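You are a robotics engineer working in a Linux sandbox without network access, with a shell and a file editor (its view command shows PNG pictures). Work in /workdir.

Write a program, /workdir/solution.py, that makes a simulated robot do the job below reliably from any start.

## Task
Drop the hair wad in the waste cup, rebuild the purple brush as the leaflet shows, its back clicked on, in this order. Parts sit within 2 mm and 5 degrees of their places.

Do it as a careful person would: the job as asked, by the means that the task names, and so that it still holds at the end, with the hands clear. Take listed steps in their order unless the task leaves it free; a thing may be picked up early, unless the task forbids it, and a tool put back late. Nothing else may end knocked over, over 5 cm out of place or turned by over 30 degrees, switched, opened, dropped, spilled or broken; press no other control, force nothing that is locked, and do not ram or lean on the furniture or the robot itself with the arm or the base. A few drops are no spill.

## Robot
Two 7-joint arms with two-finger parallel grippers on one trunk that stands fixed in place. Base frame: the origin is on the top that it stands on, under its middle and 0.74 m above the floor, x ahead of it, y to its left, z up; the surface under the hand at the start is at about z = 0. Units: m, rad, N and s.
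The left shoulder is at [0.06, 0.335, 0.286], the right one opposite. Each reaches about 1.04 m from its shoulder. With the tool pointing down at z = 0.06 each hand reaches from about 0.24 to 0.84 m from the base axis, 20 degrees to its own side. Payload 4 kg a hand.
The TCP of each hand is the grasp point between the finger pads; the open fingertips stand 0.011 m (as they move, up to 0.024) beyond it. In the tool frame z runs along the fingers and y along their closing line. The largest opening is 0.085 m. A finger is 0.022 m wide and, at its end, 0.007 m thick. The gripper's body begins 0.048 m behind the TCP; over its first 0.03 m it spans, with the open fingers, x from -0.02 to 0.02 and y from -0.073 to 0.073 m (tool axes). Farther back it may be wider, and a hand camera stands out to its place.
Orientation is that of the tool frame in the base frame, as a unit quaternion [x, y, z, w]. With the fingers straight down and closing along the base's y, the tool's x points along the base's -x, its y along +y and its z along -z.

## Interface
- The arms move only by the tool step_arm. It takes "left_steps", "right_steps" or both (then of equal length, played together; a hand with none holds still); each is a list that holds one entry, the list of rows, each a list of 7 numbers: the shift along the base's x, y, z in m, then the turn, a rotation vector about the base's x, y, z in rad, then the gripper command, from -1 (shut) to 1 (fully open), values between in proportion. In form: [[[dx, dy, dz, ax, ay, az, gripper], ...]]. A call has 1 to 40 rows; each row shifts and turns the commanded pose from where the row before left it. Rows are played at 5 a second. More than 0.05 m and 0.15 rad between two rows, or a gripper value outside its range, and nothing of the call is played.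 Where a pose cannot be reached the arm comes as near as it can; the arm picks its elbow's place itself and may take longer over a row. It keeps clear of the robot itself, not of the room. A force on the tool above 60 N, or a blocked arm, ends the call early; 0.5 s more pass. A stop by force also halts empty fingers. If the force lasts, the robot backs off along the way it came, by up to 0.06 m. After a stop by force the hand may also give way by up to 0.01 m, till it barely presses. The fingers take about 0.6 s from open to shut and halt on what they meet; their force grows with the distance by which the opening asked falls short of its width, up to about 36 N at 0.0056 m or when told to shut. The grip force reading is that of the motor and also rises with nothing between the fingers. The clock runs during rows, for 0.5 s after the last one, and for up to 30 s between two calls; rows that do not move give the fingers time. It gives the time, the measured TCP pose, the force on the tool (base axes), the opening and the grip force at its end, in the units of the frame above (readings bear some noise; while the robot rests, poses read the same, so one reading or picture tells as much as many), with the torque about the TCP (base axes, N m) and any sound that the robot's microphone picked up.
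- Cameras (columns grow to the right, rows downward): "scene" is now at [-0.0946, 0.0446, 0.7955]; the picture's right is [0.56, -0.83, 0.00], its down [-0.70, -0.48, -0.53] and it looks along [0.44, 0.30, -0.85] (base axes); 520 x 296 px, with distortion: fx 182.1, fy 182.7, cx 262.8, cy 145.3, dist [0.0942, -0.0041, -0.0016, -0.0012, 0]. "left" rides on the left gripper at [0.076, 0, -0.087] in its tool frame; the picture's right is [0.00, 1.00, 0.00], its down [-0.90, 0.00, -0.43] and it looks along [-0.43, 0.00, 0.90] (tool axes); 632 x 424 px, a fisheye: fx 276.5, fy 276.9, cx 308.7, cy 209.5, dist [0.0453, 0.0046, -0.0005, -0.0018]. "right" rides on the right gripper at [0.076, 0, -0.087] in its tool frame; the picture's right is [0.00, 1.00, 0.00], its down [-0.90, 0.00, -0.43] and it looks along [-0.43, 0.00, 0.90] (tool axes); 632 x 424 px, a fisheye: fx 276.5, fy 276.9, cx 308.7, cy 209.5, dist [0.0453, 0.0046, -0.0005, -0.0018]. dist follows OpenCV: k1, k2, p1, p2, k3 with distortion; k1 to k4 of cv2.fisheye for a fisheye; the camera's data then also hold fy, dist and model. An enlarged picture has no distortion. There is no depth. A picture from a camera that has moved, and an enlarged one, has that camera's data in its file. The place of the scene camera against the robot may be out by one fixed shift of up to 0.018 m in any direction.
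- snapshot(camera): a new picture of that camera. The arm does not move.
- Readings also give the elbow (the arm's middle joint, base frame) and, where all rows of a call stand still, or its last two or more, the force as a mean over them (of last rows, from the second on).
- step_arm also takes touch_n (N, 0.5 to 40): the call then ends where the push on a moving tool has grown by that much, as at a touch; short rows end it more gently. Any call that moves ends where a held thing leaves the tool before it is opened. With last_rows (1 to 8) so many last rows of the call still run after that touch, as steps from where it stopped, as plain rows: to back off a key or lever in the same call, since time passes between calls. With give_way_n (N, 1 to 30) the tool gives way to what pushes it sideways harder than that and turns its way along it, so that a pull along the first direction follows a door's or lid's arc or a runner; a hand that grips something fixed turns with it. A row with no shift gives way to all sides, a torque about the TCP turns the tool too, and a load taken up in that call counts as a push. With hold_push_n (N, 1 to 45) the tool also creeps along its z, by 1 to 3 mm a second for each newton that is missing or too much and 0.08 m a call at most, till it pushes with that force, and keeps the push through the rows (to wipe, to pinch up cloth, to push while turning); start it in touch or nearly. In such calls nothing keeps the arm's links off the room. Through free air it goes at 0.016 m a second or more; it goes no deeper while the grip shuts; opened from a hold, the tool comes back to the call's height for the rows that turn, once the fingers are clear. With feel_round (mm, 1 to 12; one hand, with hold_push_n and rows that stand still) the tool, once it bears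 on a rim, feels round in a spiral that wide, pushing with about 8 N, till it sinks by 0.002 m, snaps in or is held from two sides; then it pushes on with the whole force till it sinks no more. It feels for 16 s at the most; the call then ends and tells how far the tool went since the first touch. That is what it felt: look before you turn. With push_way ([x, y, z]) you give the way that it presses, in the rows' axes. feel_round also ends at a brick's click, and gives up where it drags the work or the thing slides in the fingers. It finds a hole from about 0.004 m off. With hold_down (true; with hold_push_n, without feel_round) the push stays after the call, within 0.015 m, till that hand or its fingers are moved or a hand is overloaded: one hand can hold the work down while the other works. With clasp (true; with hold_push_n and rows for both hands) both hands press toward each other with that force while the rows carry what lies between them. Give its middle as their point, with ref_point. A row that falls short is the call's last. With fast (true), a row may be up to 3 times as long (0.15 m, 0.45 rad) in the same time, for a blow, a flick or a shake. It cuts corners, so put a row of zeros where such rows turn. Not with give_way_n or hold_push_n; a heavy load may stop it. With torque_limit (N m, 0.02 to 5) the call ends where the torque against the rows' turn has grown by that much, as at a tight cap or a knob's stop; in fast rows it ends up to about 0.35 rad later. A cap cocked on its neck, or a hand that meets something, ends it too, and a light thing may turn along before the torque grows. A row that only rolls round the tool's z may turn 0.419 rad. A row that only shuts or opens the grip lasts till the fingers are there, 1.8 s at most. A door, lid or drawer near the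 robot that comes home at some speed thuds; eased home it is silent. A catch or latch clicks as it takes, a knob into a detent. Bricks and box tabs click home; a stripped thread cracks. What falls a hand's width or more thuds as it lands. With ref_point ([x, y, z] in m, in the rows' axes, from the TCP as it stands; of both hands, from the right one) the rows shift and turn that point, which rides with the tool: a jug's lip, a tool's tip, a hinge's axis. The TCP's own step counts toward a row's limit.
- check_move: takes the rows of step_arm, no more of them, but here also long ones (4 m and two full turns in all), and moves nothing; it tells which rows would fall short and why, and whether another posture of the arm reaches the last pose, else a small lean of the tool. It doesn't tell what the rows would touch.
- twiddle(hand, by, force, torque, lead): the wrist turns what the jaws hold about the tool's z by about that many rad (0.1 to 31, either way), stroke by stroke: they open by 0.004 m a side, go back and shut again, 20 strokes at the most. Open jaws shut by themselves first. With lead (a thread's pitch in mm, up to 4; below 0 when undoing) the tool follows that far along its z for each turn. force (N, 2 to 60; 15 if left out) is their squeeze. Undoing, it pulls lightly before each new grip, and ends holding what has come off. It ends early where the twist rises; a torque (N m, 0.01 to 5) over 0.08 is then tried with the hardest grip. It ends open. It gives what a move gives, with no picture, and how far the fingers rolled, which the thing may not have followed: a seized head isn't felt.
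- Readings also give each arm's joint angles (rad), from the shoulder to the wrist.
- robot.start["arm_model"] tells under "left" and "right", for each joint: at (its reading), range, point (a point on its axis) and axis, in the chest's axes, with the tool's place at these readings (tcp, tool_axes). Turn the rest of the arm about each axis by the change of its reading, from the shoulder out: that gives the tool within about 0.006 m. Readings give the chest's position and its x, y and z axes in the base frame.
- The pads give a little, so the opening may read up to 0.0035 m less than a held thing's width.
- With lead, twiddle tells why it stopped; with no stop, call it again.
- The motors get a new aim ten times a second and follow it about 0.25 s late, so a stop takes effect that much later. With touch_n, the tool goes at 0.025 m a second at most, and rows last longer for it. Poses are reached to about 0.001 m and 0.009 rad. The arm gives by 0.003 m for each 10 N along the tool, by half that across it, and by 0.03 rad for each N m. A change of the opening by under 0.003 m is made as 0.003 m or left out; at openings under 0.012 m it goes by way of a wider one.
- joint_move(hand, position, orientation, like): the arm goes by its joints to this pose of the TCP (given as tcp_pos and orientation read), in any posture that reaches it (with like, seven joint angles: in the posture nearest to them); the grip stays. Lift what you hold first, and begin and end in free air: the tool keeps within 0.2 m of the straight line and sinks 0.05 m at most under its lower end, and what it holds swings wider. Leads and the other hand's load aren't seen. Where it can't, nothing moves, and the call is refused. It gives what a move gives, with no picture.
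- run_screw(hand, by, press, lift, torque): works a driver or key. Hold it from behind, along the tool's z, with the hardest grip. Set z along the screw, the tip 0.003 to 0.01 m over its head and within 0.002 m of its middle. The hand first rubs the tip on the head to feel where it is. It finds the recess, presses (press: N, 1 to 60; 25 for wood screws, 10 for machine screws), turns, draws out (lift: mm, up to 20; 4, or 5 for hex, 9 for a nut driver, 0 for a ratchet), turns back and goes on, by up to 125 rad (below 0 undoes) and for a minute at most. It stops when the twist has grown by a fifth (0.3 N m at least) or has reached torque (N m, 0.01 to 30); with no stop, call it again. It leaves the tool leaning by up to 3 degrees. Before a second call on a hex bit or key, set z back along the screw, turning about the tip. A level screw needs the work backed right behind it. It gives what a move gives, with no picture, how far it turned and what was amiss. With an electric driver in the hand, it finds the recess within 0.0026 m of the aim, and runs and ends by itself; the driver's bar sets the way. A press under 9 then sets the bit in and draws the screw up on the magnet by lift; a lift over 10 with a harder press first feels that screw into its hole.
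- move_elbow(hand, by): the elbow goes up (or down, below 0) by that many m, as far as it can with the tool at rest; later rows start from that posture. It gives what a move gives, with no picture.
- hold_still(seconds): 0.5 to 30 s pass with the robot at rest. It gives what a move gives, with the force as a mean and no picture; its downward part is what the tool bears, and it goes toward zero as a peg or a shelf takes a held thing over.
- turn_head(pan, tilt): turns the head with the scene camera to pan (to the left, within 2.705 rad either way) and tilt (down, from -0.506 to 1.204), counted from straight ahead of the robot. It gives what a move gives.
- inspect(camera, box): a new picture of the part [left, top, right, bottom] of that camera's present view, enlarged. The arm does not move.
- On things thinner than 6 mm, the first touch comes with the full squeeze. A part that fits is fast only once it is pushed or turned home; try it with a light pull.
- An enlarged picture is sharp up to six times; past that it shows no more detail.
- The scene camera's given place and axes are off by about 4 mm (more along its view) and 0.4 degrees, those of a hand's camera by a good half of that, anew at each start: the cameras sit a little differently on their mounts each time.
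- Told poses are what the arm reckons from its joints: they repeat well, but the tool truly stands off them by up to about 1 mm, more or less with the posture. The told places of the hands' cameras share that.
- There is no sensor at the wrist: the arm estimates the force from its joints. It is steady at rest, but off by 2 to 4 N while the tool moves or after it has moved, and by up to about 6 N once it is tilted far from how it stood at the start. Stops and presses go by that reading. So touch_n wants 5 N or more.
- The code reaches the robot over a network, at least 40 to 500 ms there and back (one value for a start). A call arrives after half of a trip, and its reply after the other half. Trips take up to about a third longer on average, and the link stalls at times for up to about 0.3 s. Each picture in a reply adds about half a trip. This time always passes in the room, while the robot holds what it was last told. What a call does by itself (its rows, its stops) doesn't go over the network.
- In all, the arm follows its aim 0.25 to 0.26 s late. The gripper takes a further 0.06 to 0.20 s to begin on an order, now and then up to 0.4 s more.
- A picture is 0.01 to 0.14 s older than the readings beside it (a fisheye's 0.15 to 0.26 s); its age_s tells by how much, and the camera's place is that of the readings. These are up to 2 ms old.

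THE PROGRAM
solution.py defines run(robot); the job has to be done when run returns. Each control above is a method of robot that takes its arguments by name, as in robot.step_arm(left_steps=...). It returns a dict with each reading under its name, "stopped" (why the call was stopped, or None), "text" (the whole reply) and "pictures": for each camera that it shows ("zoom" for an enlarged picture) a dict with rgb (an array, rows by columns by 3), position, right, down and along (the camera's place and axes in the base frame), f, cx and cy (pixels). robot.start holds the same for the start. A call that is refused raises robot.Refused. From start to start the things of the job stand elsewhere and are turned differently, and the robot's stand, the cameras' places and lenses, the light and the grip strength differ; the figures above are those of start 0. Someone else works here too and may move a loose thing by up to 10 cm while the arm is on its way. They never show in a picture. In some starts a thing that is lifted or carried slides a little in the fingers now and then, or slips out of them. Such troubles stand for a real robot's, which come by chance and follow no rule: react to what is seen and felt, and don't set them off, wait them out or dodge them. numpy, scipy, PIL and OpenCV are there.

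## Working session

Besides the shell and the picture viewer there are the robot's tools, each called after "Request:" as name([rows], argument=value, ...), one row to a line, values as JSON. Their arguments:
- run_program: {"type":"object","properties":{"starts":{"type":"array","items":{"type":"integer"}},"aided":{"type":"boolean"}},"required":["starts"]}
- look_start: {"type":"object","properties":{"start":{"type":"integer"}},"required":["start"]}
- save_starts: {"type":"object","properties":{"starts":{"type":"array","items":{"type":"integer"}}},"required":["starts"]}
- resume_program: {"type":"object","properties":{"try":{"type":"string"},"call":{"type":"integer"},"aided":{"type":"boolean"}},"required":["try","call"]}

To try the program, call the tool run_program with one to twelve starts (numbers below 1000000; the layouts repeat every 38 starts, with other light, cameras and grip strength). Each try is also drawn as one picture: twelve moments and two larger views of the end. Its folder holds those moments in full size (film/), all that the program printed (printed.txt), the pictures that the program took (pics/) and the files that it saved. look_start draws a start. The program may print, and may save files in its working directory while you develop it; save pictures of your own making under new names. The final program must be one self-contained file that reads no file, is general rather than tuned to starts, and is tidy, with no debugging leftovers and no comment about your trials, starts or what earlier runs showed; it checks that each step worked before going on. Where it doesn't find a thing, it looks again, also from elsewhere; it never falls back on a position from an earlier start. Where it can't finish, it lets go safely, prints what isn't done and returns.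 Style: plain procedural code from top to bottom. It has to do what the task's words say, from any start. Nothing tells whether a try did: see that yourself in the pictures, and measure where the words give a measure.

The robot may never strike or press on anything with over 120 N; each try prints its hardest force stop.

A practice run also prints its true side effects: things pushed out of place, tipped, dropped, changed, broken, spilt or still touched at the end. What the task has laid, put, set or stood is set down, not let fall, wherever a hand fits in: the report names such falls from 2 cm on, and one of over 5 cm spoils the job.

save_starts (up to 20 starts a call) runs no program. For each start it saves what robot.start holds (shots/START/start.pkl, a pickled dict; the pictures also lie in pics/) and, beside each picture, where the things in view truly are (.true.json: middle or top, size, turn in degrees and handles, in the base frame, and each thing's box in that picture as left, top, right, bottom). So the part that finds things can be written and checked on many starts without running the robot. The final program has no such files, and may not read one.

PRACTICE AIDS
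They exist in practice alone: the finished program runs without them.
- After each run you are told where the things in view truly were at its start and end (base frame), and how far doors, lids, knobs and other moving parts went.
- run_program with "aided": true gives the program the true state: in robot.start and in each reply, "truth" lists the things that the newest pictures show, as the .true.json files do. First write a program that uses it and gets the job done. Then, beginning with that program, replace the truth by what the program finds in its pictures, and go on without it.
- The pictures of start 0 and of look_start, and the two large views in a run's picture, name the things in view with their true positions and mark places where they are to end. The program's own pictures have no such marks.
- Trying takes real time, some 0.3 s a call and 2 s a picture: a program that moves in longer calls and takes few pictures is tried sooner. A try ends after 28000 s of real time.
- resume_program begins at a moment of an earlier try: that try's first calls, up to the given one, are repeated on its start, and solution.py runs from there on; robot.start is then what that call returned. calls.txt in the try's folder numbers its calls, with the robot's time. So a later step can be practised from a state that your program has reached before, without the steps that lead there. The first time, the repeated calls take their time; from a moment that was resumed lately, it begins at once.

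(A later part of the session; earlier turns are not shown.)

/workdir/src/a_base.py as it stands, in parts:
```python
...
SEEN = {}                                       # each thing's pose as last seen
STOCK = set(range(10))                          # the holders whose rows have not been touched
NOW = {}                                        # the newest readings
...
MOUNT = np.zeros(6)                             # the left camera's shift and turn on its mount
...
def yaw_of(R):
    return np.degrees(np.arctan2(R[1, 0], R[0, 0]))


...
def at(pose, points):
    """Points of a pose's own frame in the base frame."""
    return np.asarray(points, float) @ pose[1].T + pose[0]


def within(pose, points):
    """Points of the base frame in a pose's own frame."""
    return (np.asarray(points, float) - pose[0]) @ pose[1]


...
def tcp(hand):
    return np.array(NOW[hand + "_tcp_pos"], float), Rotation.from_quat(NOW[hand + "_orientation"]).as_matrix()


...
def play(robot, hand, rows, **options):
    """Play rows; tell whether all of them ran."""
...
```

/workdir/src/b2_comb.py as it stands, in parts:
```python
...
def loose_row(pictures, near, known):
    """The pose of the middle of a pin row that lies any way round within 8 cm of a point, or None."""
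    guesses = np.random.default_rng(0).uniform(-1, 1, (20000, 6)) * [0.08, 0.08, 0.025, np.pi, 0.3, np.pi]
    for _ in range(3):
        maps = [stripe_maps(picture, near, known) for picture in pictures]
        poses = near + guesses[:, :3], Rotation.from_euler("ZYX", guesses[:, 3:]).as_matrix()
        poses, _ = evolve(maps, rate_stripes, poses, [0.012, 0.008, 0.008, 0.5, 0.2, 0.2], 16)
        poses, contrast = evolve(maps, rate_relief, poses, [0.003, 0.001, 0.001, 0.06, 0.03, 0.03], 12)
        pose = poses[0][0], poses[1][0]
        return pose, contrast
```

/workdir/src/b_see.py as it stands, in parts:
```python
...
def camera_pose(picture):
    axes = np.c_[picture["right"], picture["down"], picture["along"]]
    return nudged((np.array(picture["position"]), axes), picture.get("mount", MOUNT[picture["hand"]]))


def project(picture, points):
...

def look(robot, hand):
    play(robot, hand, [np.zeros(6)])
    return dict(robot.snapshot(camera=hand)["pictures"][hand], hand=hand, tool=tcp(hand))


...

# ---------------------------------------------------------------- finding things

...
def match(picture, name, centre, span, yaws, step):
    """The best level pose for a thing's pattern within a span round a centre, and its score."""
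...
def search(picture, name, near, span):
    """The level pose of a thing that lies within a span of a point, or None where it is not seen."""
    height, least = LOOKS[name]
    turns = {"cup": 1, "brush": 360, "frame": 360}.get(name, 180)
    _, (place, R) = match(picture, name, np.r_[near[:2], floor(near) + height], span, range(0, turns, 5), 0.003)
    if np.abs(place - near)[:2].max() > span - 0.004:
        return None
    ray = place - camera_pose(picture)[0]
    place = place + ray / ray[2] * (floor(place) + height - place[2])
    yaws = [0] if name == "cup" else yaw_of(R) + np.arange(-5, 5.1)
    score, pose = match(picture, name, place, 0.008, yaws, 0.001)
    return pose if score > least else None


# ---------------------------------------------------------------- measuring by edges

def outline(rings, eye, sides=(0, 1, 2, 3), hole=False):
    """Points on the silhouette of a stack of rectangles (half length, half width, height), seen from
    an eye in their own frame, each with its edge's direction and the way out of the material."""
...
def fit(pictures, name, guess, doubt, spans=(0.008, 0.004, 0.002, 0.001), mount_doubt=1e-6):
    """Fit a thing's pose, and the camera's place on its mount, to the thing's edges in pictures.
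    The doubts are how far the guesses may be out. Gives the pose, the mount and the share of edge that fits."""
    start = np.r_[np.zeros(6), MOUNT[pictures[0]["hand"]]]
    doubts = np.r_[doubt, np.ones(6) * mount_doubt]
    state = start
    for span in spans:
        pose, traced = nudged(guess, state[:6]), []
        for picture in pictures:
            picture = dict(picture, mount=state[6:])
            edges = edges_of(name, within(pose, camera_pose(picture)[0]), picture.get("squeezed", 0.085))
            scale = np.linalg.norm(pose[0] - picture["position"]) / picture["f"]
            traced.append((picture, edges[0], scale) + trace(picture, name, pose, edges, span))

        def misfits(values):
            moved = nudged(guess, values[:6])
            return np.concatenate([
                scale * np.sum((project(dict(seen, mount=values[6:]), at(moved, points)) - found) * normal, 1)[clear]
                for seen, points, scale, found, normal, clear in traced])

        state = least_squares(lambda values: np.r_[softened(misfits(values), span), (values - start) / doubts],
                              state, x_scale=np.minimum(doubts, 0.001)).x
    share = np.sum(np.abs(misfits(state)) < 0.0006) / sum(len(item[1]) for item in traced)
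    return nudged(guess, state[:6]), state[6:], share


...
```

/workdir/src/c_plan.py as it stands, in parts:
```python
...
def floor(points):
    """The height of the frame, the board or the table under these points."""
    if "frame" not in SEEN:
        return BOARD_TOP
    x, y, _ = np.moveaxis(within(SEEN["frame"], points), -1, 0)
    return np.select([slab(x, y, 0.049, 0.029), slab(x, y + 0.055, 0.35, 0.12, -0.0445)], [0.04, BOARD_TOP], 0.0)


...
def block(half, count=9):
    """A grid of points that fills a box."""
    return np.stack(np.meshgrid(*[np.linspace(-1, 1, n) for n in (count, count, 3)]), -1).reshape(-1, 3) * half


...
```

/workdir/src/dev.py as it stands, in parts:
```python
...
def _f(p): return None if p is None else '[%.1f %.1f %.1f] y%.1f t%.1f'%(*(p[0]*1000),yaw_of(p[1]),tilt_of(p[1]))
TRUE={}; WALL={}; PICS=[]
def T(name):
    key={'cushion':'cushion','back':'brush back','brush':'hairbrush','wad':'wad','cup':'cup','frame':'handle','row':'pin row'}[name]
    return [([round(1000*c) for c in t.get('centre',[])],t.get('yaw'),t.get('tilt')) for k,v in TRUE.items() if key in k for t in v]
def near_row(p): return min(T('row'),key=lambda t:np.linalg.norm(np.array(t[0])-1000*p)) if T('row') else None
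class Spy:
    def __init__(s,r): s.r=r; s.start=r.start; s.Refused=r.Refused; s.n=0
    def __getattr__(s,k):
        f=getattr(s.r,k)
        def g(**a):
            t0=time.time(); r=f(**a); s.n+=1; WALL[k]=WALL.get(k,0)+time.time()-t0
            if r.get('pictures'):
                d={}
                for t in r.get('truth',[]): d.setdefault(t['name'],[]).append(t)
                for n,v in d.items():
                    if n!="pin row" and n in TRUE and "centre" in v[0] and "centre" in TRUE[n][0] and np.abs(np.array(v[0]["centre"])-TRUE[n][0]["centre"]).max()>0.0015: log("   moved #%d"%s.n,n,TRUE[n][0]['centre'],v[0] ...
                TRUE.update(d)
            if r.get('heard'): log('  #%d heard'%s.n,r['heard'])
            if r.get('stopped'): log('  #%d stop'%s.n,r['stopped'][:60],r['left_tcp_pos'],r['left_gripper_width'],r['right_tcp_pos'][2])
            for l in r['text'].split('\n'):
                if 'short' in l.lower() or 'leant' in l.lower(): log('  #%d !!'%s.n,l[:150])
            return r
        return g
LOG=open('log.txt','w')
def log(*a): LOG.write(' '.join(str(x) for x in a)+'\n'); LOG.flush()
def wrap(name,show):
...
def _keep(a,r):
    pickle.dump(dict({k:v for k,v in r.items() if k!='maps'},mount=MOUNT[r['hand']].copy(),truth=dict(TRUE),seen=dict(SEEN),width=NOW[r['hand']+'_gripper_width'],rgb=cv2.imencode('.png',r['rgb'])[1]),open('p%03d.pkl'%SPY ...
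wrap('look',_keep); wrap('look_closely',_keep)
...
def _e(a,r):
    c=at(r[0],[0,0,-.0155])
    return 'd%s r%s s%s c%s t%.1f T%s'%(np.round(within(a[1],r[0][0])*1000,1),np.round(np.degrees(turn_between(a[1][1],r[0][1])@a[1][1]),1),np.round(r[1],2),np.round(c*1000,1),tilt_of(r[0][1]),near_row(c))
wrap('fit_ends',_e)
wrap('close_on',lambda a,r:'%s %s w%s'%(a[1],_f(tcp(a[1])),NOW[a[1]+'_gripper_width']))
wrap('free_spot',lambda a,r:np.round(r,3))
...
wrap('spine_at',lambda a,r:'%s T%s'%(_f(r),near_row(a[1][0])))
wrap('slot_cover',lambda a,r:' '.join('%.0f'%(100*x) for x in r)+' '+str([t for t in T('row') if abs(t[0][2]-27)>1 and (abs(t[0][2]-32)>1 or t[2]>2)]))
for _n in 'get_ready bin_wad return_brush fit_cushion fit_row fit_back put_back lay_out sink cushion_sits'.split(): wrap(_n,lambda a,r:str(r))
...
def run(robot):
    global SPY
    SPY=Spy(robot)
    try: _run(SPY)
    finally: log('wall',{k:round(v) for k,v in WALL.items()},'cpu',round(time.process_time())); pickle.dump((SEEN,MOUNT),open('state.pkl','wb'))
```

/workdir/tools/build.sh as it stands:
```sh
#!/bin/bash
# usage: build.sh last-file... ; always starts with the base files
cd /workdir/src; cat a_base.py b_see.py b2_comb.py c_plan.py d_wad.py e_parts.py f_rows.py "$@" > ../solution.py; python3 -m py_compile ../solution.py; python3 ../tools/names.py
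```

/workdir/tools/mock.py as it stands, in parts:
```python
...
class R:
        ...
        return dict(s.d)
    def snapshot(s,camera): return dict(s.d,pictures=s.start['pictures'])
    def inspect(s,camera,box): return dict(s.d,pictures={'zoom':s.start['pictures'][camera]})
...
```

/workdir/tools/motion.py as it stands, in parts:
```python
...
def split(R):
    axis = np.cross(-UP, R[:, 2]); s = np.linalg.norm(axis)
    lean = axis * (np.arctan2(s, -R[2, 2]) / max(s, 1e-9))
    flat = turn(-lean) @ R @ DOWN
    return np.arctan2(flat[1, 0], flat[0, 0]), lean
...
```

```bash
cd /workdir && cat > /tmp/p1.py <<'EOF'
def sub(f,a,b):
    s=open('src/'+f).read(); assert s.count(a)==1,(f,a,s.count(a)); open('src/'+f,'w').write(s.replace(a,b))
sub('b_see.py','picture.get("mount", MOUNT[picture["hand"]])','picture.get("mount", MOUNT)')
s=open('src/b_see.py').read()
i=s.index('def look(robot, hand):'); j=s.index('# ---------------------------------------------------------------- finding things')
s=s[:i]+'''def look(robot):
    play(robot, "left", [np.zeros(6)])
    return dict(robot.snapshot(camera="left")["pictures"]["left"])


def look_closely(robot, points):
    """An enlarged picture round these points."""
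    play(robot, "left", [np.zeros(6)])
    first = robot.start["pictures"]["left"]
    then = np.array(robot.start["left_tcp_pos"]), Rotation.from_quat(robot.start["left_orientation"]).as_matrix()
    pixels = project(first, at(then, within(tcp("left"), points)))
    size = np.array(first["rgb"].shape[1::-1])
    half = np.clip(np.ptp(pixels, axis=0).max() / 2 + 14, 53, size[1] / 2 - 1)
    middle = np.clip((pixels.min(0) + pixels.max(0)) / 2, half, size - half)
    box = [int(v) for v in np.r_[middle - half, middle + half]]
    return dict(robot.inspect(camera="left", box=box)["pictures"]["zoom"])


'''+s[j:]
open('src/b_see.py','w').write(s)
sub('b_see.py','MOUNT[pictures[0]["hand"]]]','MOUNT]')
sub('b_see.py','''    place = place + ray / ray[2] * (floor(place) + height - place[2])
    yaws = [0] if name == "cup" else yaw_of(R) + np.arange(-5, 5.1)
    score, pose = match(picture, name, place, 0.008, yaws, 0.001)
    return pose if score > least else None
''','''    yaws = [0] if name == "cup" else yaw_of(R) + np.arange(-5, 5.1)
    found = []
    for rise in (0.0, 0.017, 0.034) if name in ("cushion", "back", "wad") else [0.0]:
        centre = place + ray / ray[2] * (floor(place) + height + rise - place[2])
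        score, pose = match(picture, name, centre, 0.008, yaws, 0.001)
        found.append((score - 3 * rise, pose))
    score, pose = max(found, key=lambda option: option[0])
    return pose if score > least else None
''')
sub('b2_comb.py','''        return pose, contrast
''','''        if contrast > 0.12:
            return pose
        known = known + [(at(pose, block((0.045, 0.003, 0.019), 2)), pose[1][:, 2])]
    return None


''')
EOF
python3 /tmp/p1.py && tail -c 300 src/a_base.py | cat -A | tail -4; tail -3 src/b_see.py | cat -A; head -3 src/b2_comb.py; grep -n "hand\b" src/b_see.py src/b2_comb.py; cat tools/ld.py; cat tools/names.py; grep -rn "every row is in reach" runs/023_start*/log.txt runs/023_start*/*.txt | head -3
```

```text
    if NOW["stopped"]:$
        raise Setback(NOW["stopped"])$
$
$
    return shifted(top, -0.0155 * top[1][:, 2]), np.array(scores)$
$
$
def grid(along, down):
    """Points in the plane of a row, from its middle."""
    return np.array([[x, 0.0, z] for x in along for z in down])
import sys, json, glob, pickle, os
import numpy as np, cv2
def load(path, hand=None):
    p=json.load(open(path[:-4]+'.json')); p={k:(np.array(v) if isinstance(v,list) else v) for k,v in p.items()}
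    p['rgb']=cv2.imread(path)[...,::-1].copy(); p['hand']=hand or ('right' if 'right' in os.path.basename(path) else 'left')
    return p
def code(*files):
    g={}
    for f in files: exec(compile(open('/workdir/src/'+f).read(),f,'exec'),g)
    return g
def bright(rgb,g=0.65): return (255*(rgb/255.)**g).astype(np.uint8)[...,::-1].copy()
def tile(ims,cols,name='/workdir/view/a.png',w=None):
    if w: ims=[cv2.resize(i,(w,int(i.shape[0]*w/i.shape[1])),interpolation=cv2.INTER_AREA) for i in ims]
    H=max(i.shape[0] for i in ims); W=max(i.shape[1] for i in ims)
    ims=[np.pad(i if i.ndim==3 else np.dstack([i]*3),((0,H-i.shape[0]),(0,W-i.shape[1]),(0,0))) for i in ims]
    while len(ims)%cols: ims.append(ims[0]*0)
    cv2.imwrite(name,np.vstack([np.hstack(ims[i:i+cols]) for i in range(0,len(ims),cols)]))
def pk(path):
    p=pickle.load(open(path,'rb'))
    if p['rgb'].ndim<3: p['rgb']=cv2.imdecode(p['rgb'],1)
    return p
def tr(p,key): return [(np.array(t['centre']),t.get('yaw'),t.get('tilt')) for k,v in p['truth'].items() if key in k for t in v if 'centre' in t]
def logged(pattern,word):
    for f in sorted(glob.glob(pattern+'/log.txt')):
        for l in open(f):
            w=l.split()
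            if len(w)>2 and w[2]==word: yield os.path.dirname(f),int(w[0][1:]),l.strip()
import builtins,symtable
src=open('/workdir/solution.py').read(); top=symtable.symtable(src,'s','exec'); g={s.get_name() for s in top.get_symbols() if s.is_assigned() or s.is_imported() or s.is_namespace()}|set(dir(builtins))|{'SPY'}
def walk(t):
    for s in t.get_symbols():
        if s.is_global() and s.get_name() not in g: print('undefined',t.get_name(),s.get_name())
    for c in t.get_children(): walk(c)
walk(top)
runs/023_start0/log.txt:36:CHECK 0 [390.7 -55.6 115.1] y-0.0 t135.2 {'stopped': None, 'text': 'every row is in reach', 'every row is in reach': ''}
runs/023_start0/log.txt:38:CHECK -20 [386.5 -55.4 114.5] y-14.0 t131.9 {'stopped': None, 'text': 'every row is in reach', 'every row is in reach': ''}
runs/023_start0/log.txt:41:CHECK -35 [385.0 -55.4 129.1] y-14.6 t131.4 {'stopped': None, 'text': 'every row is in reach', 'every row is in reach': ''}
```

```bash
cd /workdir && cat > /tmp/p2.py <<'EOF'
def sub(f,a,b):
    s=open('src/'+f).read(); assert s.count(a)==1,(f,a,s.count(a)); open('src/'+f,'w').write(s.replace(a,b))
sub('dev.py',"mount=MOUNT[r['hand']].copy(),truth=dict(TRUE),seen=dict(SEEN),width=NOW[r['hand']+'_gripper_width']","mount=MOUNT.copy(),truth=dict(TRUE),seen=dict(SEEN),stock=set(STOCK),tool=tcp('left'),width=NOW['left_gripper_width']")
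sub('dev.py',"    c=at(r[0],[0,0,-.0155])\n","    c=r[0][0]\n")
sub('dev.py',"""wrap('close_on',lambda a,r:'%s %s w%s'%(a[1],_f(tcp(a[1])),NOW[a[1]+'_gripper_width']))""",
"""wrap('close_on',lambda a,r:'%s %s w%s cost %.1f'%(a[1].hand,_f(tcp(a[1].hand)),NOW[a[1].hand+'_gripper_width'],a[1].cost))
wrap('best_grasp',lambda a,r:'%s of %d: %s'%(a[1],len(a[2]),r and (r.hand,round(r.cost,1),_f(r.tool),r.opening)))
wrap('loose_row',lambda a,r:'%s near %s T%s'%(r and (np.round(r[0]*1000,1),'x',np.round(r[1][:,0],2),'z',np.round(r[1][:,2],2)),np.round(a[1],3),odd_rows()))
wrap('find_in_depth',lambda a,r:'%s %s T%s'%(a[1],_f(r),T(a[1])[:1]))
wrap('hand_over',lambda a,r:'ok')
wrap('set_down',lambda a,r:'%s %s'%(a[1],_f(a[2])))""")
sub('dev.py',"""str([t for t in T('row') if abs(t[0][2]-27)>1 and (abs(t[0][2]-32)>1 or t[2]>2)]))""","str(odd_rows()))")
sub('dev.py',"class Spy:","def odd_rows(): return [t for t in T('row') if t[2]>3 or abs(t[0][2]-27)>1 and abs(t[0][2]-32)>1]\nclass Spy:")
sub('dev.py',"""            for l in r['text'].split('\\n'):
                if 'short' in l.lower() or 'leant' in l.lower(): log('  #%d !!'%s.n,l[:150])
""","""            if k=='check_move':
                if 'every row' not in r['text']: log('  #%d check'%s.n,r['text'][:200].replace('\\n',' | '))
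                return r
            for l in r['text'].split('\\n'):
                if 'short' in l.lower() or 'leant' in l.lower(): log('  #%d !!'%s.n,l[:150])
""")
sub('dev.py',"pickle.dump((SEEN,MOUNT),","pickle.dump((SEEN,MOUNT,STOCK),")
EOF
python3 /tmp/p2.py && sed -i "s/    def snapshot(s,camera)/    def check_move(s,**a): return dict(stopped=None,text='every row is in reach')\n    def snapshot(s,camera)/" tools/mock.py && tools/build.sh g_main.py dev.py && time python3 tools/mock.py; tail -5 /tmp/mock/log.txt; head -30 runs/023_start0/calls.txt; grep -c . runs/023_start0/calls.txt; grep -i check runs/023_start0/calls.txt
```

```text
get_ready: the views of the frame don't agree
get_ready: the views of the frame don't agree
get_ready: the views of the frame don't agree
get_ready: the views of the frame don't agree
get_ready: the views of the frame don't agree
get_ready: the views of the frame don't agree
get_ready: the views of the frame don't agree
get_ready: the views of the frame don't agree
Not done: finding the things, dropping the hair wad in the cup, putting the yellow brush back, fitting the cushion, fitting pin row 1, fitting pin row 2, fitting pin row 3, fitting pin row 4, fitting pin row 5, fitting pin row 6, fitting pin row 7, fitting pin row 8, fitting pin row 9, fitting pin row 10, clicking the back on
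#143 t0 search frame [248.0 471.0 40.0] y90.0 t0.0 s0.78 T[]
#155 t0 fit frame [248.1 470.4 40.0] y90.9 t0.0 share 0.44 [ 0.1 -0.1  0.2 -1.  -0.8 -0.3] T[]
#155 SETBACK in get_ready the views of the frame don't agree
#155 t0 put_back None
wall {'step_arm': 0, 'joint_move': 0, 'snapshot': 0, 'inspect': 0} cpu 8
1 2.2 s step_arm
2 9.0 s joint_move
3 11.4 s step_arm
4 20.7 s joint_move
5 21.6 s step_arm
6 22.5 s step_arm
7 22.8 s snapshot
8 26.2 s step_arm
9 27.1 s step_arm
10 27.4 s snapshot
11 31.2 s step_arm
12 32.2 s step_arm
13 32.4 s inspect
14 36.1 s step_arm
15 37.0 s step_arm
16 37.2 s inspect
17 39.9 s step_arm
18 41.6 s step_arm
19 41.8 s inspect
20 45.5 s step_arm
21 46.4 s step_arm
22 46.6 s inspect
23 50.6 s step_arm
24 51.5 s step_arm
25 51.8 s snapshot
26 56.6 s step_arm
27 61.7 s step_arm
28 62.7 s step_arm
29 62.9 s snapshot
30 64.1 s step_arm
278
99 186.6 s check_move
111 209.8 s check_move
123 229.7 s check_move
real	0m7.854s
user	0m7.647s
sys	0m0.232s
```

```bash
cd /workdir && cp -r src src_ctx4
```

```text
(no output)
```

Request:
run_program(starts=[10,4,14,17,25,33,37,8], aided=true)

```text
start 10: the program ran to its end; ended at 563 s after 388 calls; force stops 0; side effects: none; picture: runs/024_start10/film.png
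truly, at the start (base frame, m): hair wad middle [0.423, 0.615, 0.051], turned 0.0 degrees; waste cup top [0.38, 0.723, 0.016], turned -90.0 degrees; red brush cushion middle [0.224, 0.217, 0.018], turned 100.0 degrees; pin row middle [0.402, 0.505, 0.027], turned 0.0 degrees; pin row middle [0.402, 0.463, 0.027], turned 0.0 degrees; pin row middle [0.402, 0.421, 0.027], turned 0.0 degrees; pin row middle [0.402, 0.379, 0.027], turned 0.0 degrees; pin row middle [0.402, 0.337, 0.027], turned 0.0 degrees; pin row middle [0.402, 0.295, 0.027], turned 0.0 degrees; pin row middle [0.402, 0.253, 0.027], turned 0.0 degrees; pin row middle [0.402, 0.211, 0.027], turned 0.0 degrees; pin row middle [0.402, 0.169, 0.027], turned 0.0 degrees; pin row middle [0.402, 0.127, 0.027], turned 0.0 degrees; purple brush back middle [0.255, 0.1, 0.019], turned 140.0 degrees; purple brush handle middle [0.295, 0.405, 0.043], turned -90.0 degrees; brush board middle [0.35, 0.425, 0.023], turned -90.0 degrees
truly, at the end (base frame, m): waste cup top [0.38, 0.723, 0.016], turned -90.0 degrees; red brush cushion middle [0.295, 0.47, 0.04], turned 90.0 degrees; pin row middle [0.276, 0.47, 0.032], turned 90.0 degrees; pin row middle [0.28, 0.47, 0.032], turned 90.0 degrees; pin row middle [0.285, 0.47, 0.032], turned 90.0 degrees; pin row middle [0.289, 0.47, 0.032], turned 90.0 degrees; pin row middle [0.294, 0.47, 0.032], turned 90.0 degrees; pin row middle [0.297, 0.47, 0.032], turned 90.0 degrees; pin row middle [0.302, 0.47, 0.032], turned 90.0 degrees; pin row middle [0.306, 0.47, 0.032], turned 90.0 degrees; pin row middle [0.31, 0.47, 0.032], turned 90.0 degrees; pin row middle [0.315, 0.47, 0.032], turned 90.0 degrees; purple brush back middle [0.295, 0.47, 0.047], turned -90.0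 degrees; hairbrush middle [0.35, 0.616, 0.029], turned -1.0 degrees; waste cup middle [0.38, 0.723, 0.042], turned -90.0 degrees; brush board middle [0.35, 0.425, 0.023], turned -90.0 degrees
Done.

start 4: the program ran to its end; ended at 588 s after 423 calls; force stops 0; side effects: none; picture: runs/024_start4/film.png
truly, at the start (base frame, m): hair wad middle [0.373, 0.615, 0.051], turned 0.0 degrees; waste cup top [0.33, 0.723, 0.016], turned -90.0 degrees; red brush cushion middle [0.178, 0.258, 0.02], turned 28.0 degrees; pin row middle [0.352, 0.505, 0.027], turned 0.0 degrees; pin row middle [0.352, 0.463, 0.027], turned 0.0 degrees; pin row middle [0.352, 0.421, 0.027], turned 0.0 degrees; pin row middle [0.352, 0.379, 0.027], turned 0.0 degrees; pin row middle [0.352, 0.337, 0.027], turned 0.0 degrees; pin row middle [0.352, 0.295, 0.027], turned 0.0 degrees; pin row middle [0.352, 0.253, 0.027], turned 0.0 degrees; pin row middle [0.352, 0.211, 0.027], turned 0.0 degrees; pin row middle [0.352, 0.169, 0.027], turned 0.0 degrees; pin row middle [0.352, 0.127, 0.027], turned 0.0 degrees; purple brush back middle [0.153, 0.129, 0.015], turned 159.0 degrees; brush leaflet middle [0.583, 0.478, 0.133], turned -89.0 degrees; waste cup middle [0.33, 0.723, 0.042], turned -90.0 degrees
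truly, at the end (base frame, m): red brush cushion middle [0.245, 0.47, 0.04], turned 90.0 degrees; pin row middle [0.226, 0.469, 0.032], turned 90.0 degrees; pin row middle [0.231, 0.469, 0.032], turned 90.0 degrees; pin row middle [0.235, 0.469, 0.032], turned 90.0 degrees; pin row middle [0.239, 0.469, 0.032], turned 90.0 degrees; pin row middle [0.243, 0.469, 0.032], turned 90.0 degrees; pin row middle [0.248, 0.47, 0.032], turned 90.0 degrees; pin row middle [0.252, 0.469, 0.032], turned 90.0 degrees; pin row middle [0.256, 0.469, 0.032], turned 90.0 degrees; pin row middle [0.261, 0.47, 0.032], turned 90.0 degrees; pin row middle [0.265, 0.47, 0.032], turned 90.0 degrees; purple brush back middle [0.245, 0.47, 0.047], turned 90.0 degrees; hairbrush middle [0.3, 0.615, 0.029], turned 0.0 degrees; brush board middle [0.3, 0.425, 0.023], turned -90.0 degrees; brush leaflet middle [0.583, 0.478, 0.133], turned -89.0 degrees; purple brush handle middle [0.245, 0.405, 0.043], turned -90.0 degrees
Done.

start 14: the program ran to its end; ended at 532 s after 376 calls; force stops 0; side effects: none; picture: runs/024_start14/film.png
truly, at the start (base frame, m): hair wad middle [0.373, 0.615, 0.051], turned 0.0 degrees; waste cup top [0.33, 0.723, 0.016], turned -90.0 degrees; red brush cushion middle [0.172, 0.245, 0.018], turned 6.0 degrees; pin row middle [0.352, 0.505, 0.027], turned 0.0 degrees; pin row middle [0.352, 0.463, 0.027], turned 0.0 degrees; pin row middle [0.352, 0.421, 0.027], turned 0.0 degrees; pin row middle [0.352, 0.379, 0.027], turned 0.0 degrees; pin row middle [0.352, 0.337, 0.027], turned 0.0 degrees; pin row middle [0.352, 0.295, 0.027], turned 0.0 degrees; pin row middle [0.352, 0.253, 0.027], turned 0.0 degrees; pin row middle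 [0.352, 0.211, 0.027], turned 0.0 degrees; pin row middle [0.352, 0.169, 0.027], turned 0.0 degrees; pin row middle [0.352, 0.127, 0.027], turned 0.0 degrees; purple brush back middle [0.191, 0.114, 0.019], turned -172.0 degrees; brush leaflet middle [0.579, 0.38, 0.133], turned -87.0 degrees; purple brush handle middle [0.245, 0.405, 0.043], turned -90.0 degrees
truly, at the end (base frame, m): red brush cushion middle [0.245, 0.469, 0.04], turned 90.0 degrees; pin row middle [0.226, 0.47, 0.032], turned 90.0 degrees; pin row middle [0.231, 0.469, 0.032], turned 90.0 degrees; pin row middle [0.235, 0.469, 0.032], turned 90.0 degrees; pin row middle [0.239, 0.469, 0.032], turned 90.0 degrees; pin row middle [0.243, 0.469, 0.032], turned 90.0 degrees; pin row middle [0.248, 0.469, 0.032], turned 90.0 degrees; pin row middle [0.252, 0.469, 0.032], turned 90.0 degrees; pin row middle [0.256, 0.469, 0.032], turned 90.0 degrees; pin row middle [0.26, 0.469, 0.032], turned 90.0 degrees; pin row middle [0.265, 0.469, 0.032], turned 90.0 degrees; purple brush back middle [0.245, 0.469, 0.047], turned -90.0 degrees; hairbrush middle [0.3, 0.616, 0.029], turned 0.0 degrees; brush board middle [0.3, 0.425, 0.023], turned -90.0 degrees; purple brush handle middle [0.246, 0.405, 0.043], turned -90.0 degrees; yellow t-shirt middle [0.153, -0.135, 0.035], its own corners (two of the hem, then the upper outer ends) [[0.073, -0.129, 0.002], [0.152, -0.109, 0.001], [0.171, -0.233, 0.001], [0.093, -0.062, 0.003]], the middle of its top edge [0.246, -0.187, 0.002], 18% lying open
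Done.

start 17: the program ran to its end; ended at 587 s after 436 calls; force stops 0; side effects: none; picture: runs/024_start17/film.png
truly, at the start (base frame, m): hair wad middle [0.373, 0.615, 0.051], turned 0.0 degrees; waste cup top [0.33, 0.723, 0.016], turned -90.0 degrees; red brush cushion middle [0.156, 0.194, 0.015], turned 132.0 degrees; pin row middle [0.352, 0.505, 0.027], turned 0.0 degrees; pin row middle [0.352, 0.463, 0.027], turned 0.0 degrees; pin row middle [0.352, 0.421, 0.027], turned 0.0 degrees; pin row middle [0.352, 0.379, 0.027], turned 0.0 degrees; pin row middle [0.352, 0.337, 0.027], turned 0.0 degrees; pin row middle [0.352, 0.295, 0.027], turned 0.0 degrees; pin row middle [0.352, 0.253, 0.027], turned 0.0 degrees; pin row middle [0.352, 0.211, 0.027], turned 0.0 degrees; pin row middle [0.352, 0.169, 0.027], turned 0.0 degrees; pin row middle [0.352, 0.127, 0.027], turned 0.0 degrees; purple brush back middle [0.183, 0.053, 0.014], turned 49.0 degrees; brush leaflet middle [0.562, 0.323, 0.133], turned -86.0 degrees; hairbrush middle [0.3, 0.615, 0.029], turned 0.0 degrees
truly, at the end (base frame, m): hair wad middle [0.331, 0.726, 0.027], turned -10.0 degrees; red brush cushion middle [0.245, 0.47, 0.04], turned 90.0 degrees; pin row middle [0.226, 0.47, 0.032], turned 90.0 degrees; pin row middle [0.23, 0.47, 0.032], turned 90.0 degrees; pin row middle [0.234, 0.47, 0.032], turned 90.0 degrees; pin row middle [0.238, 0.47, 0.032], turned 90.0 degrees; pin row middle [0.243, 0.47, 0.032], turned 90.0 degrees; pin row middle [0.247, 0.47, 0.032], turned 90.0 degrees; pin row middle [0.251, 0.47, 0.032], turned 90.0 degrees; pin row middle [0.255, 0.47, 0.032], turned 90.0 degrees; pin row middle [0.26, 0.47, 0.032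], turned 90.0 degrees; pin row middle [0.264, 0.47, 0.032], turned 90.0 degrees; purple brush back middle [0.245, 0.47, 0.047], turned 90.0 degrees; hairbrush middle [0.3, 0.615, 0.029], turned 0.0 degrees; waste cup middle [0.33, 0.723, 0.042], turned -90.0 degrees; brush board middle [0.3, 0.425, 0.023], turned -90.0 degrees
fit_back: lost sight of the back
Done.

start 25: the program ran to its end; ended at 588 s after 378 calls; force stops 0; side effects: none; picture: runs/024_start25/film.png
truly, at the start (base frame, m): hair wad middle [0.291, 0.578, 0.051], turned 179.0 degrees; waste cup top [0.33, 0.723, 0.016], turned -90.0 degrees; red brush cushion middle [0.164, 0.223, 0.017], turned 23.0 degrees; pin row middle [0.352, 0.505, 0.027], turned 0.0 degrees; pin row middle [0.352, 0.463, 0.027], turned 0.0 degrees; pin row middle [0.352, 0.421, 0.027], turned 0.0 degrees; pin row middle [0.352, 0.379, 0.027], turned 0.0 degrees; pin row middle [0.352, 0.337, 0.027], turned 0.0 degrees; pin row middle [0.352, 0.295, 0.027], turned 0.0 degrees; pin row middle [0.352, 0.253, 0.027], turned 0.0 degrees; pin row middle [0.352, 0.211, 0.027], turned 0.0 degrees; pin row middle [0.352, 0.169, 0.027], turned 0.0 degrees; pin row middle [0.352, 0.127, 0.027], turned 0.0 degrees; purple brush back middle [0.202, 0.126, 0.019], turned -175.0 degrees; hairbrush middle [0.363, 0.576, 0.029], turned 179.0 degrees; waste cup middle [0.33, 0.723, 0.042], turned -90.0 degrees
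truly, at the end (base frame, m): red brush cushion middle [0.245, 0.47, 0.04], turned 90.0 degrees; pin row middle [0.226, 0.47, 0.032], turned 90.0 degrees; pin row middle [0.23, 0.47, 0.032], turned 90.0 degrees; pin row middle [0.234, 0.471, 0.032], turned 90.0 degrees; pin row middle [0.238, 0.47, 0.032], turned 90.0 degrees; pin row middle [0.242, 0.47, 0.032], turned 90.0 degrees; pin row middle [0.247, 0.47, 0.032], turned 90.0 degrees; pin row middle [0.251, 0.47, 0.032], turned 90.0 degrees; pin row middle [0.256, 0.47, 0.032], turned 90.0 degrees; pin row middle [0.26, 0.47, 0.032], turned 90.0 degrees; pin row middle [0.264, 0.47, 0.032], turned 90.0 degrees; purple brush back middle [0.245, 0.47, 0.047], turned -90.0 degrees; hairbrush middle [0.362, 0.574, 0.029], turned 178.0 degrees; brush board middle [0.3, 0.425, 0.023], turned -90.0 degrees; purple brush handle middle [0.245, 0.406, 0.043], turned -90.0 degrees; yellow t-shirt middle [0.153, -0.135, 0.035], its own corners (two of the hem, then the upper outer ends) [[0.073, -0.129, 0.002], [0.152, -0.109, 0.001], [0.171, -0.233, 0.001], [0.093, -0.061, 0.003]], the middle of its top edge [0.246, -0.187, 0.002], 18% lying open
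Done.

start 33: the program ran to its end; ended at 581 s after 405 calls; force stops 0; side effects: none; picture: runs/024_start33/film.png
truly, at the start (base frame, m): hair wad middle [0.373, 0.615, 0.051], turned 0.0 degrees; waste cup top [0.33, 0.723, 0.016], turned -90.0 degrees; red brush cushion middle [0.162, 0.227, 0.016], turned 171.0 degrees; pin row middle [0.352, 0.505, 0.027], turned 0.0 degrees; pin row middle [0.352, 0.463, 0.027], turned 0.0 degrees; pin row middle [0.352, 0.421, 0.027], turned 0.0 degrees; pin row middle [0.352, 0.379, 0.027], turned 0.0 degrees; pin row middle [0.352, 0.337, 0.027], turned 0.0 degrees; pin row middle [0.352, 0.295, 0.027], turned 0.0 degrees; pin row middle [0.352, 0.253, 0.027], turned 0.0 degrees; pin row middle [0.352, 0.211, 0.027], turned 0.0 degrees; pin row middle [0.352, 0.169, 0.027], turned 0.0 degrees; pin row middle [0.352, 0.127, 0.027], turned 0.0 degrees; purple brush back middle [0.172, 0.117, 0.016], turned -52.0 degrees; hairbrush middle [0.3, 0.615, 0.029], turned 0.0 degrees; waste cup middle [0.33, 0.723, 0.042], turned -90.0 degrees
truly, at the end (base frame, m): red brush cushion middle [0.245, 0.47, 0.04], turned 90.0 degrees; pin row middle [0.226, 0.469, 0.032], turned 90.0 degrees; pin row middle [0.23, 0.469, 0.032], turned 90.0 degrees; pin row middle [0.234, 0.469, 0.032], turned 90.0 degrees; pin row middle [0.238, 0.469, 0.032], turned 90.0 degrees; pin row middle [0.243, 0.469, 0.032], turned 91.0 degrees; pin row middle [0.247, 0.469, 0.032], turned 91.0 degrees; pin row middle [0.251, 0.47, 0.032], turned 91.0 degrees; pin row middle [0.256, 0.47, 0.032], turned 91.0 degrees; purple brush back middle [0.245, 0.47, 0.047], turned -90.0 degrees; hairbrush middle [0.299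, 0.616, 0.029], turned 0.0 degrees; brush leaflet middle [0.56, 0.601, 0.133], turned -102.0 degrees; brush board middle [0.3, 0.425, 0.023], turned -90.0 degrees; purple brush handle middle [0.245, 0.405, 0.043], turned -90.0 degrees; yellow t-shirt middle [0.153, -0.135, 0.035], its own corners (two of the hem, then the upper outer ends) [[0.073, -0.129, 0.002], [0.152, -0.109, 0.001], [0.171, -0.233, 0.001], [0.093, -0.062, 0.003]], the middle of its top edge [0.246, -0.187, 0.002], 18% lying open
Done.

start 37: the program ran to its end; ended at 316 s after 206 calls; force stops 0; side effects: none; picture: runs/024_start37/film.png
truly, at the start (base frame, m): hair wad middle [0.373, 0.615, 0.051], turned 0.0 degrees; waste cup top [0.402, 0.71, 0.016], turned 91.0 degrees; red brush cushion middle [0.176, 0.207, 0.019], turned 178.0 degrees; pin row middle [0.352, 0.505, 0.027], turned 0.0 degrees; pin row middle [0.352, 0.463, 0.027], turned 0.0 degrees; pin row middle [0.352, 0.421, 0.027], turned 0.0 degrees; pin row middle [0.352, 0.379, 0.027], turned 0.0 degrees; pin row middle [0.352, 0.337, 0.027], turned 0.0 degrees; pin row middle [0.352, 0.295, 0.027], turned 0.0 degrees; pin row middle [0.352, 0.253, 0.027], turned 0.0 degrees; pin row middle [0.352, 0.211, 0.027], turned 0.0 degrees; pin row middle [0.352, 0.169, 0.027], turned 0.0 degrees; pin row middle [0.352, 0.127, 0.027], turned 0.0 degrees; purple brush back middle [0.211, 0.089, 0.019], turned -49.0 degrees; brush leaflet middle [0.584, 0.426, 0.133], turned -94.0 degrees; waste cup middle [0.402, 0.71, 0.042], turned 91.0 degrees
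truly, at the end (base frame, m): hair wad middle [0.494, 0.149, 0.011], turned -12.0 degrees; red brush cushion middle [0.176, 0.207, 0.019], turned 178.0 degrees; pin row middle [0.352, 0.505, 0.027], turned 0.0 degrees; pin row middle [0.352, 0.463, 0.027], turned 0.0 degrees; pin row middle [0.352, 0.421, 0.027], turned 0.0 degrees; pin row middle [0.352, 0.379, 0.027], turned 0.0 degrees; pin row middle [0.352, 0.337, 0.027], turned 0.0 degrees; pin row middle [0.352, 0.295, 0.027], turned 0.0 degrees; pin row middle [0.352, 0.253, 0.027], turned 0.0 degrees; pin row middle [0.352, 0.211, 0.027], turned 0.0 degrees; pin row middle [0.352, 0.169, 0.027], turned 0.0 degrees; pin row middle [0.352, 0.127, 0.027], turned 0.0 degrees; purple brush back middle [0.211, 0.089, 0.019], turned -49.0 degrees; waste cup middle [0.402, 0.71, 0.042], turned 91.0 degrees; brush board middle [0.3, 0.425, 0.023], turned -90.0 degrees; purple brush handle middle [0.245, 0.405, 0.043], turned -90.0 degrees
bin_wad: stopped in row 5 (left hand): the held thing left the tool; the commanded pose is now the measured one
bin_wad: no room to grip the wad
bin_wad: no room to grip the wad
bin_wad: no room to grip the wad
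bin_wad: no room to grip the wad
bin_wad: no room to grip the wad
bin_wad: no room to grip the wad
bin_wad: no room to grip the wad
Not done: dropping the hair wad in the cup, putting the yellow brush back, fitting the cushion, fitting pin row 1, fitting pin row 2, fitting pin row 3, fitting pin row 4, fitting pin row 5, fitting pin row 6, fitting pin row 7, fitting pin row 8, fitting pin row 9, fitting pin row 10, clicking the back on

start 8: the program ran to its end; ended at 685 s after 455 calls; force stops 0; side effects: none; picture: runs/024_start8/film.png
truly, at the start (base frame, m): hair wad middle [0.373, 0.615, 0.051], turned 0.0 degrees; waste cup top [0.33, 0.723, 0.016], turned -90.0 degrees; red brush cushion middle [0.221, 0.234, 0.02], turned 67.0 degrees; pin row middle [0.352, 0.505, 0.027], turned 0.0 degrees; pin row middle [0.352, 0.463, 0.027], turned 0.0 degrees; pin row middle [0.352, 0.421, 0.027], turned 0.0 degrees; pin row middle [0.352, 0.379, 0.027], turned 0.0 degrees; pin row middle [0.352, 0.337, 0.027], turned 0.0 degrees; pin row middle [0.352, 0.295, 0.027], turned 0.0 degrees; pin row middle [0.352, 0.253, 0.027], turned 0.0 degrees; pin row middle [0.352, 0.211, 0.027], turned 0.0 degrees; pin row middle [0.352, 0.169, 0.027], turned 0.0 degrees; pin row middle [0.352, 0.127, 0.027], turned 0.0 degrees; purple brush back middle [0.192, 0.109, 0.019], turned -167.0 degrees; hairbrush middle [0.3, 0.615, 0.029], turned 0.0 degrees; purple brush handle middle [0.245, 0.405, 0.043], turned -90.0 degrees
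truly, at the end (base frame, m): red brush cushion middle [0.245, 0.47, 0.04], turned 90.0 degrees; pin row middle [0.226, 0.471, 0.032], turned 90.0 degrees; pin row middle [0.23, 0.47, 0.032], turned 90.0 degrees; pin row middle [0.235, 0.471, 0.032], turned 90.0 degrees; pin row middle [0.239, 0.47, 0.032], turned 90.0 degrees; pin row middle [0.243, 0.47, 0.032], turned 90.0 degrees; pin row middle [0.247, 0.471, 0.032], turned 90.0 degrees; pin row middle [0.252, 0.47, 0.032], turned 90.0 degrees; pin row middle [0.256, 0.471, 0.032], turned 90.0 degrees; pin row middle [0.26, 0.47, 0.032], turned 90.0 degrees; pin row middle [0.264, 0.47, 0.032], turned 90.0 degrees; purple brush back middle [0.245, 0.47, 0.047], turned -90.0 degrees; hairbrush middle [0.3, 0.615, 0.029], turned 0.0 degrees; brush board middle [0.3, 0.425, 0.023], turned -90.0 degrees; purple brush handle middle [0.245, 0.406, 0.043], turned -90.0 degrees; yellow t-shirt middle [0.153, -0.135, 0.035], its own corners (two of the hem, then the upper outer ends) [[0.073, -0.129, 0.002], [0.152, -0.109, 0.001], [0.171, -0.233, 0.001], [0.093, -0.062, 0.003]], the middle of its top edge [0.246, -0.187, 0.002], 18% lying open
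bin_wad: the brush slipped out
fit_cushion: stopped in row 9 (right hand): the held thing left the tool; the commanded pose is now the measured one
fit_row: stopped in row 4 (left hand): the held thing left the tool; the commanded pose is now the measured one
Done.
```

```bash
cd /workdir && cut -c1-230 runs/024_start37/log.txt | sed -n 8,60p
```

```text
#22 t43 get_ready None
#25 t47 search brush [301.0 615.0 26.0] y0.0 t0.0 s0.66 T[([300, 615, 29], 0.0, 0)]
#25 t47 find_in_depth brush [301.0 615.0 26.0] y0.0 t0.0 T[([300, 615, 29], 0.0, 0)]
#27 t48 wad_on True 0.66
#30 t53 free_spot [ 0.426 -0.03   0.   ]
#33 t59 search brush [301.0 615.0 26.0] y0.0 t0.0 s0.66 T[([300, 615, 29], 0.0, 0)]
#33 t59 find_in_depth brush [301.0 615.0 26.0] y0.0 t0.0 T[([300, 615, 29], 0.0, 0)]
#34 t59 best_grasp brush of 132: ('left', np.float64(0.0), '[289.0 615.0 40.9] y-0.0 t180.0', 0.05)
#38 t65 close_on left [289.0 615.1 40.6] y0.0 t179.7 w0.0195 cost 0.0
  #42 stop stopped in row 9 (left hand): the force on the tool changed  [0.4141, -0.03, 0.0286] 0.0195 0.2502
#44 t79 set_down left [413.8 -29.5 28.6] y0.0 t179.7
   moved #47 hair wad [0.373, 0.615, 0.051] [0.496, -0.03, 0.039] 0.0 0
   moved #47 hairbrush [0.3, 0.615, 0.029] [0.423, -0.031, 0.017] 0.0 0
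#47 t81 search brush [425.8 -30.6 14.0] y0.0 t0.0 s0.65 T[([423, -31, 17], 0.0, 0)]
#49 t82 wad_on True 0.79
#54 t95 close_on right [404.0 -29.6 30.9] y180.0 t154.9 w0.0195 cost 2.7
#58 t102 close_on left [499.3 -30.3 49.2] y0.1 t179.6 w0.0488 cost 0.0
  #59 heard pop
  #64 heard thud
  #64 stop stopped in row 5 (left hand): the held thing left the tool;  [0.4769, 0.1061, 0.1413] 0.0 0.2511
#65 SETBACK in bin_wad stopped in row 5 (left hand): the held thing left the tool; the commanded pose is now the measured one
#66 t117 put_back None
   moved #69 hair wad [0.496, -0.03, 0.039] [0.494, 0.149, 0.011] -12.0 2
   moved #69 hairbrush [0.423, -0.031, 0.017] [0.424, -0.029, 0.017] -1.0 0
#69 t119 search brush [425.8 -29.6 14.0] y-2.0 t0.0 s0.53 T[([424, -29, 17], -1.0, 0)]
#69 t119 find_in_depth brush [425.8 -29.6 14.0] y-2.0 t0.0 T[([424, -29, 17], -1.0, 0)]
#71 t120 wad_on False 0.04
#74 t126 search cup [402.0 710.0 67.0] y0.0 t0.0 s0.86 T[([], 91.0, None)]
#76 t126 wad_in_cup False T[([494, 149, 11], -12.0, 2)]
#79 t129 search wad None s0.74 T[([494, 149, 11], -12.0, 2)]
#82 t133 search wad [489.1 152.1 12.0] y167.0 t0.0 s0.51 T[([494, 149, 11], -12.0, 2)]
#85 t136 search wad [499.1 150.1 12.0] y168.0 t0.0 s0.52 T[([494, 149, 11], -12.0, 2)]
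#88 t140 search wad [498.1 147.1 12.0] y169.0 t0.0 s0.57 T[([494, 149, 11], -12.0, 2)]
#91 t146 search wad [498.1 152.1 12.0] y164.0 t0.0 s0.56 T[([494, 149, 11], -12.0, 2)]
#91 t146 find_in_depth wad [498.0 149.5 6.5] y166.5 t5.6 T[([494, 149, 11], -12.0, 2)]
#91 t146 best_grasp wad of 60: None
#91 SETBACK in bin_wad no room to grip the wad
#91 t146 put_back None
#94 t150 search brush [426.8 -28.6 14.0] y0.0 t0.0 s0.54 T[([424, -29, 17], -1.0, 0)]
#94 t150 find_in_depth brush [426.8 -28.6 14.0] y0.0 t0.0 T[([424, -29, 17], -1.0, 0)]
#96 t151 wad_on False 0.02
#99 t157 search cup [402.0 711.0 67.0] y0.0 t0.0 s0.89 T[([], 91.0, None)]
#101 t158 wad_in_cup False T[([494, 149, 11], -12.0, 2)]
#104 t162 search wad [500.0 149.5 12.0] y168.0 t0.0 s0.50 T[([494, 149, 11], -12.0, 2)]
#107 t166 search wad [497.0 147.5 12.0] y168.0 t0.0 s0.55 T[([494, 149, 11], -12.0, 2)]
#110 t173 search wad [498.0 151.5 12.0] y167.0 t0.0 s0.56 T[([494, 149, 11], -12.0, 2)]
#110 t173 find_in_depth wad [497.5 149.5 7.5] y167.5 t1.1 T[([494, 149, 11], -12.0, 2)]
#110 t173 best_grasp wad of 60: None
#110 SETBACK in bin_wad no room to grip the wad
#110 t173 put_back None
#113 t177 search brush [425.8 -28.6 14.0] y0.0 t0.0 s0.53 T[([424, -29, 17], -1.0, 0)]
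#113 t177 find_in_depth brush [425.8 -28.6 14.0] y0.0 t0.0 T[([424, -29, 17], -1.0, 0)]
#115 t178 wad_on False 0.02
```

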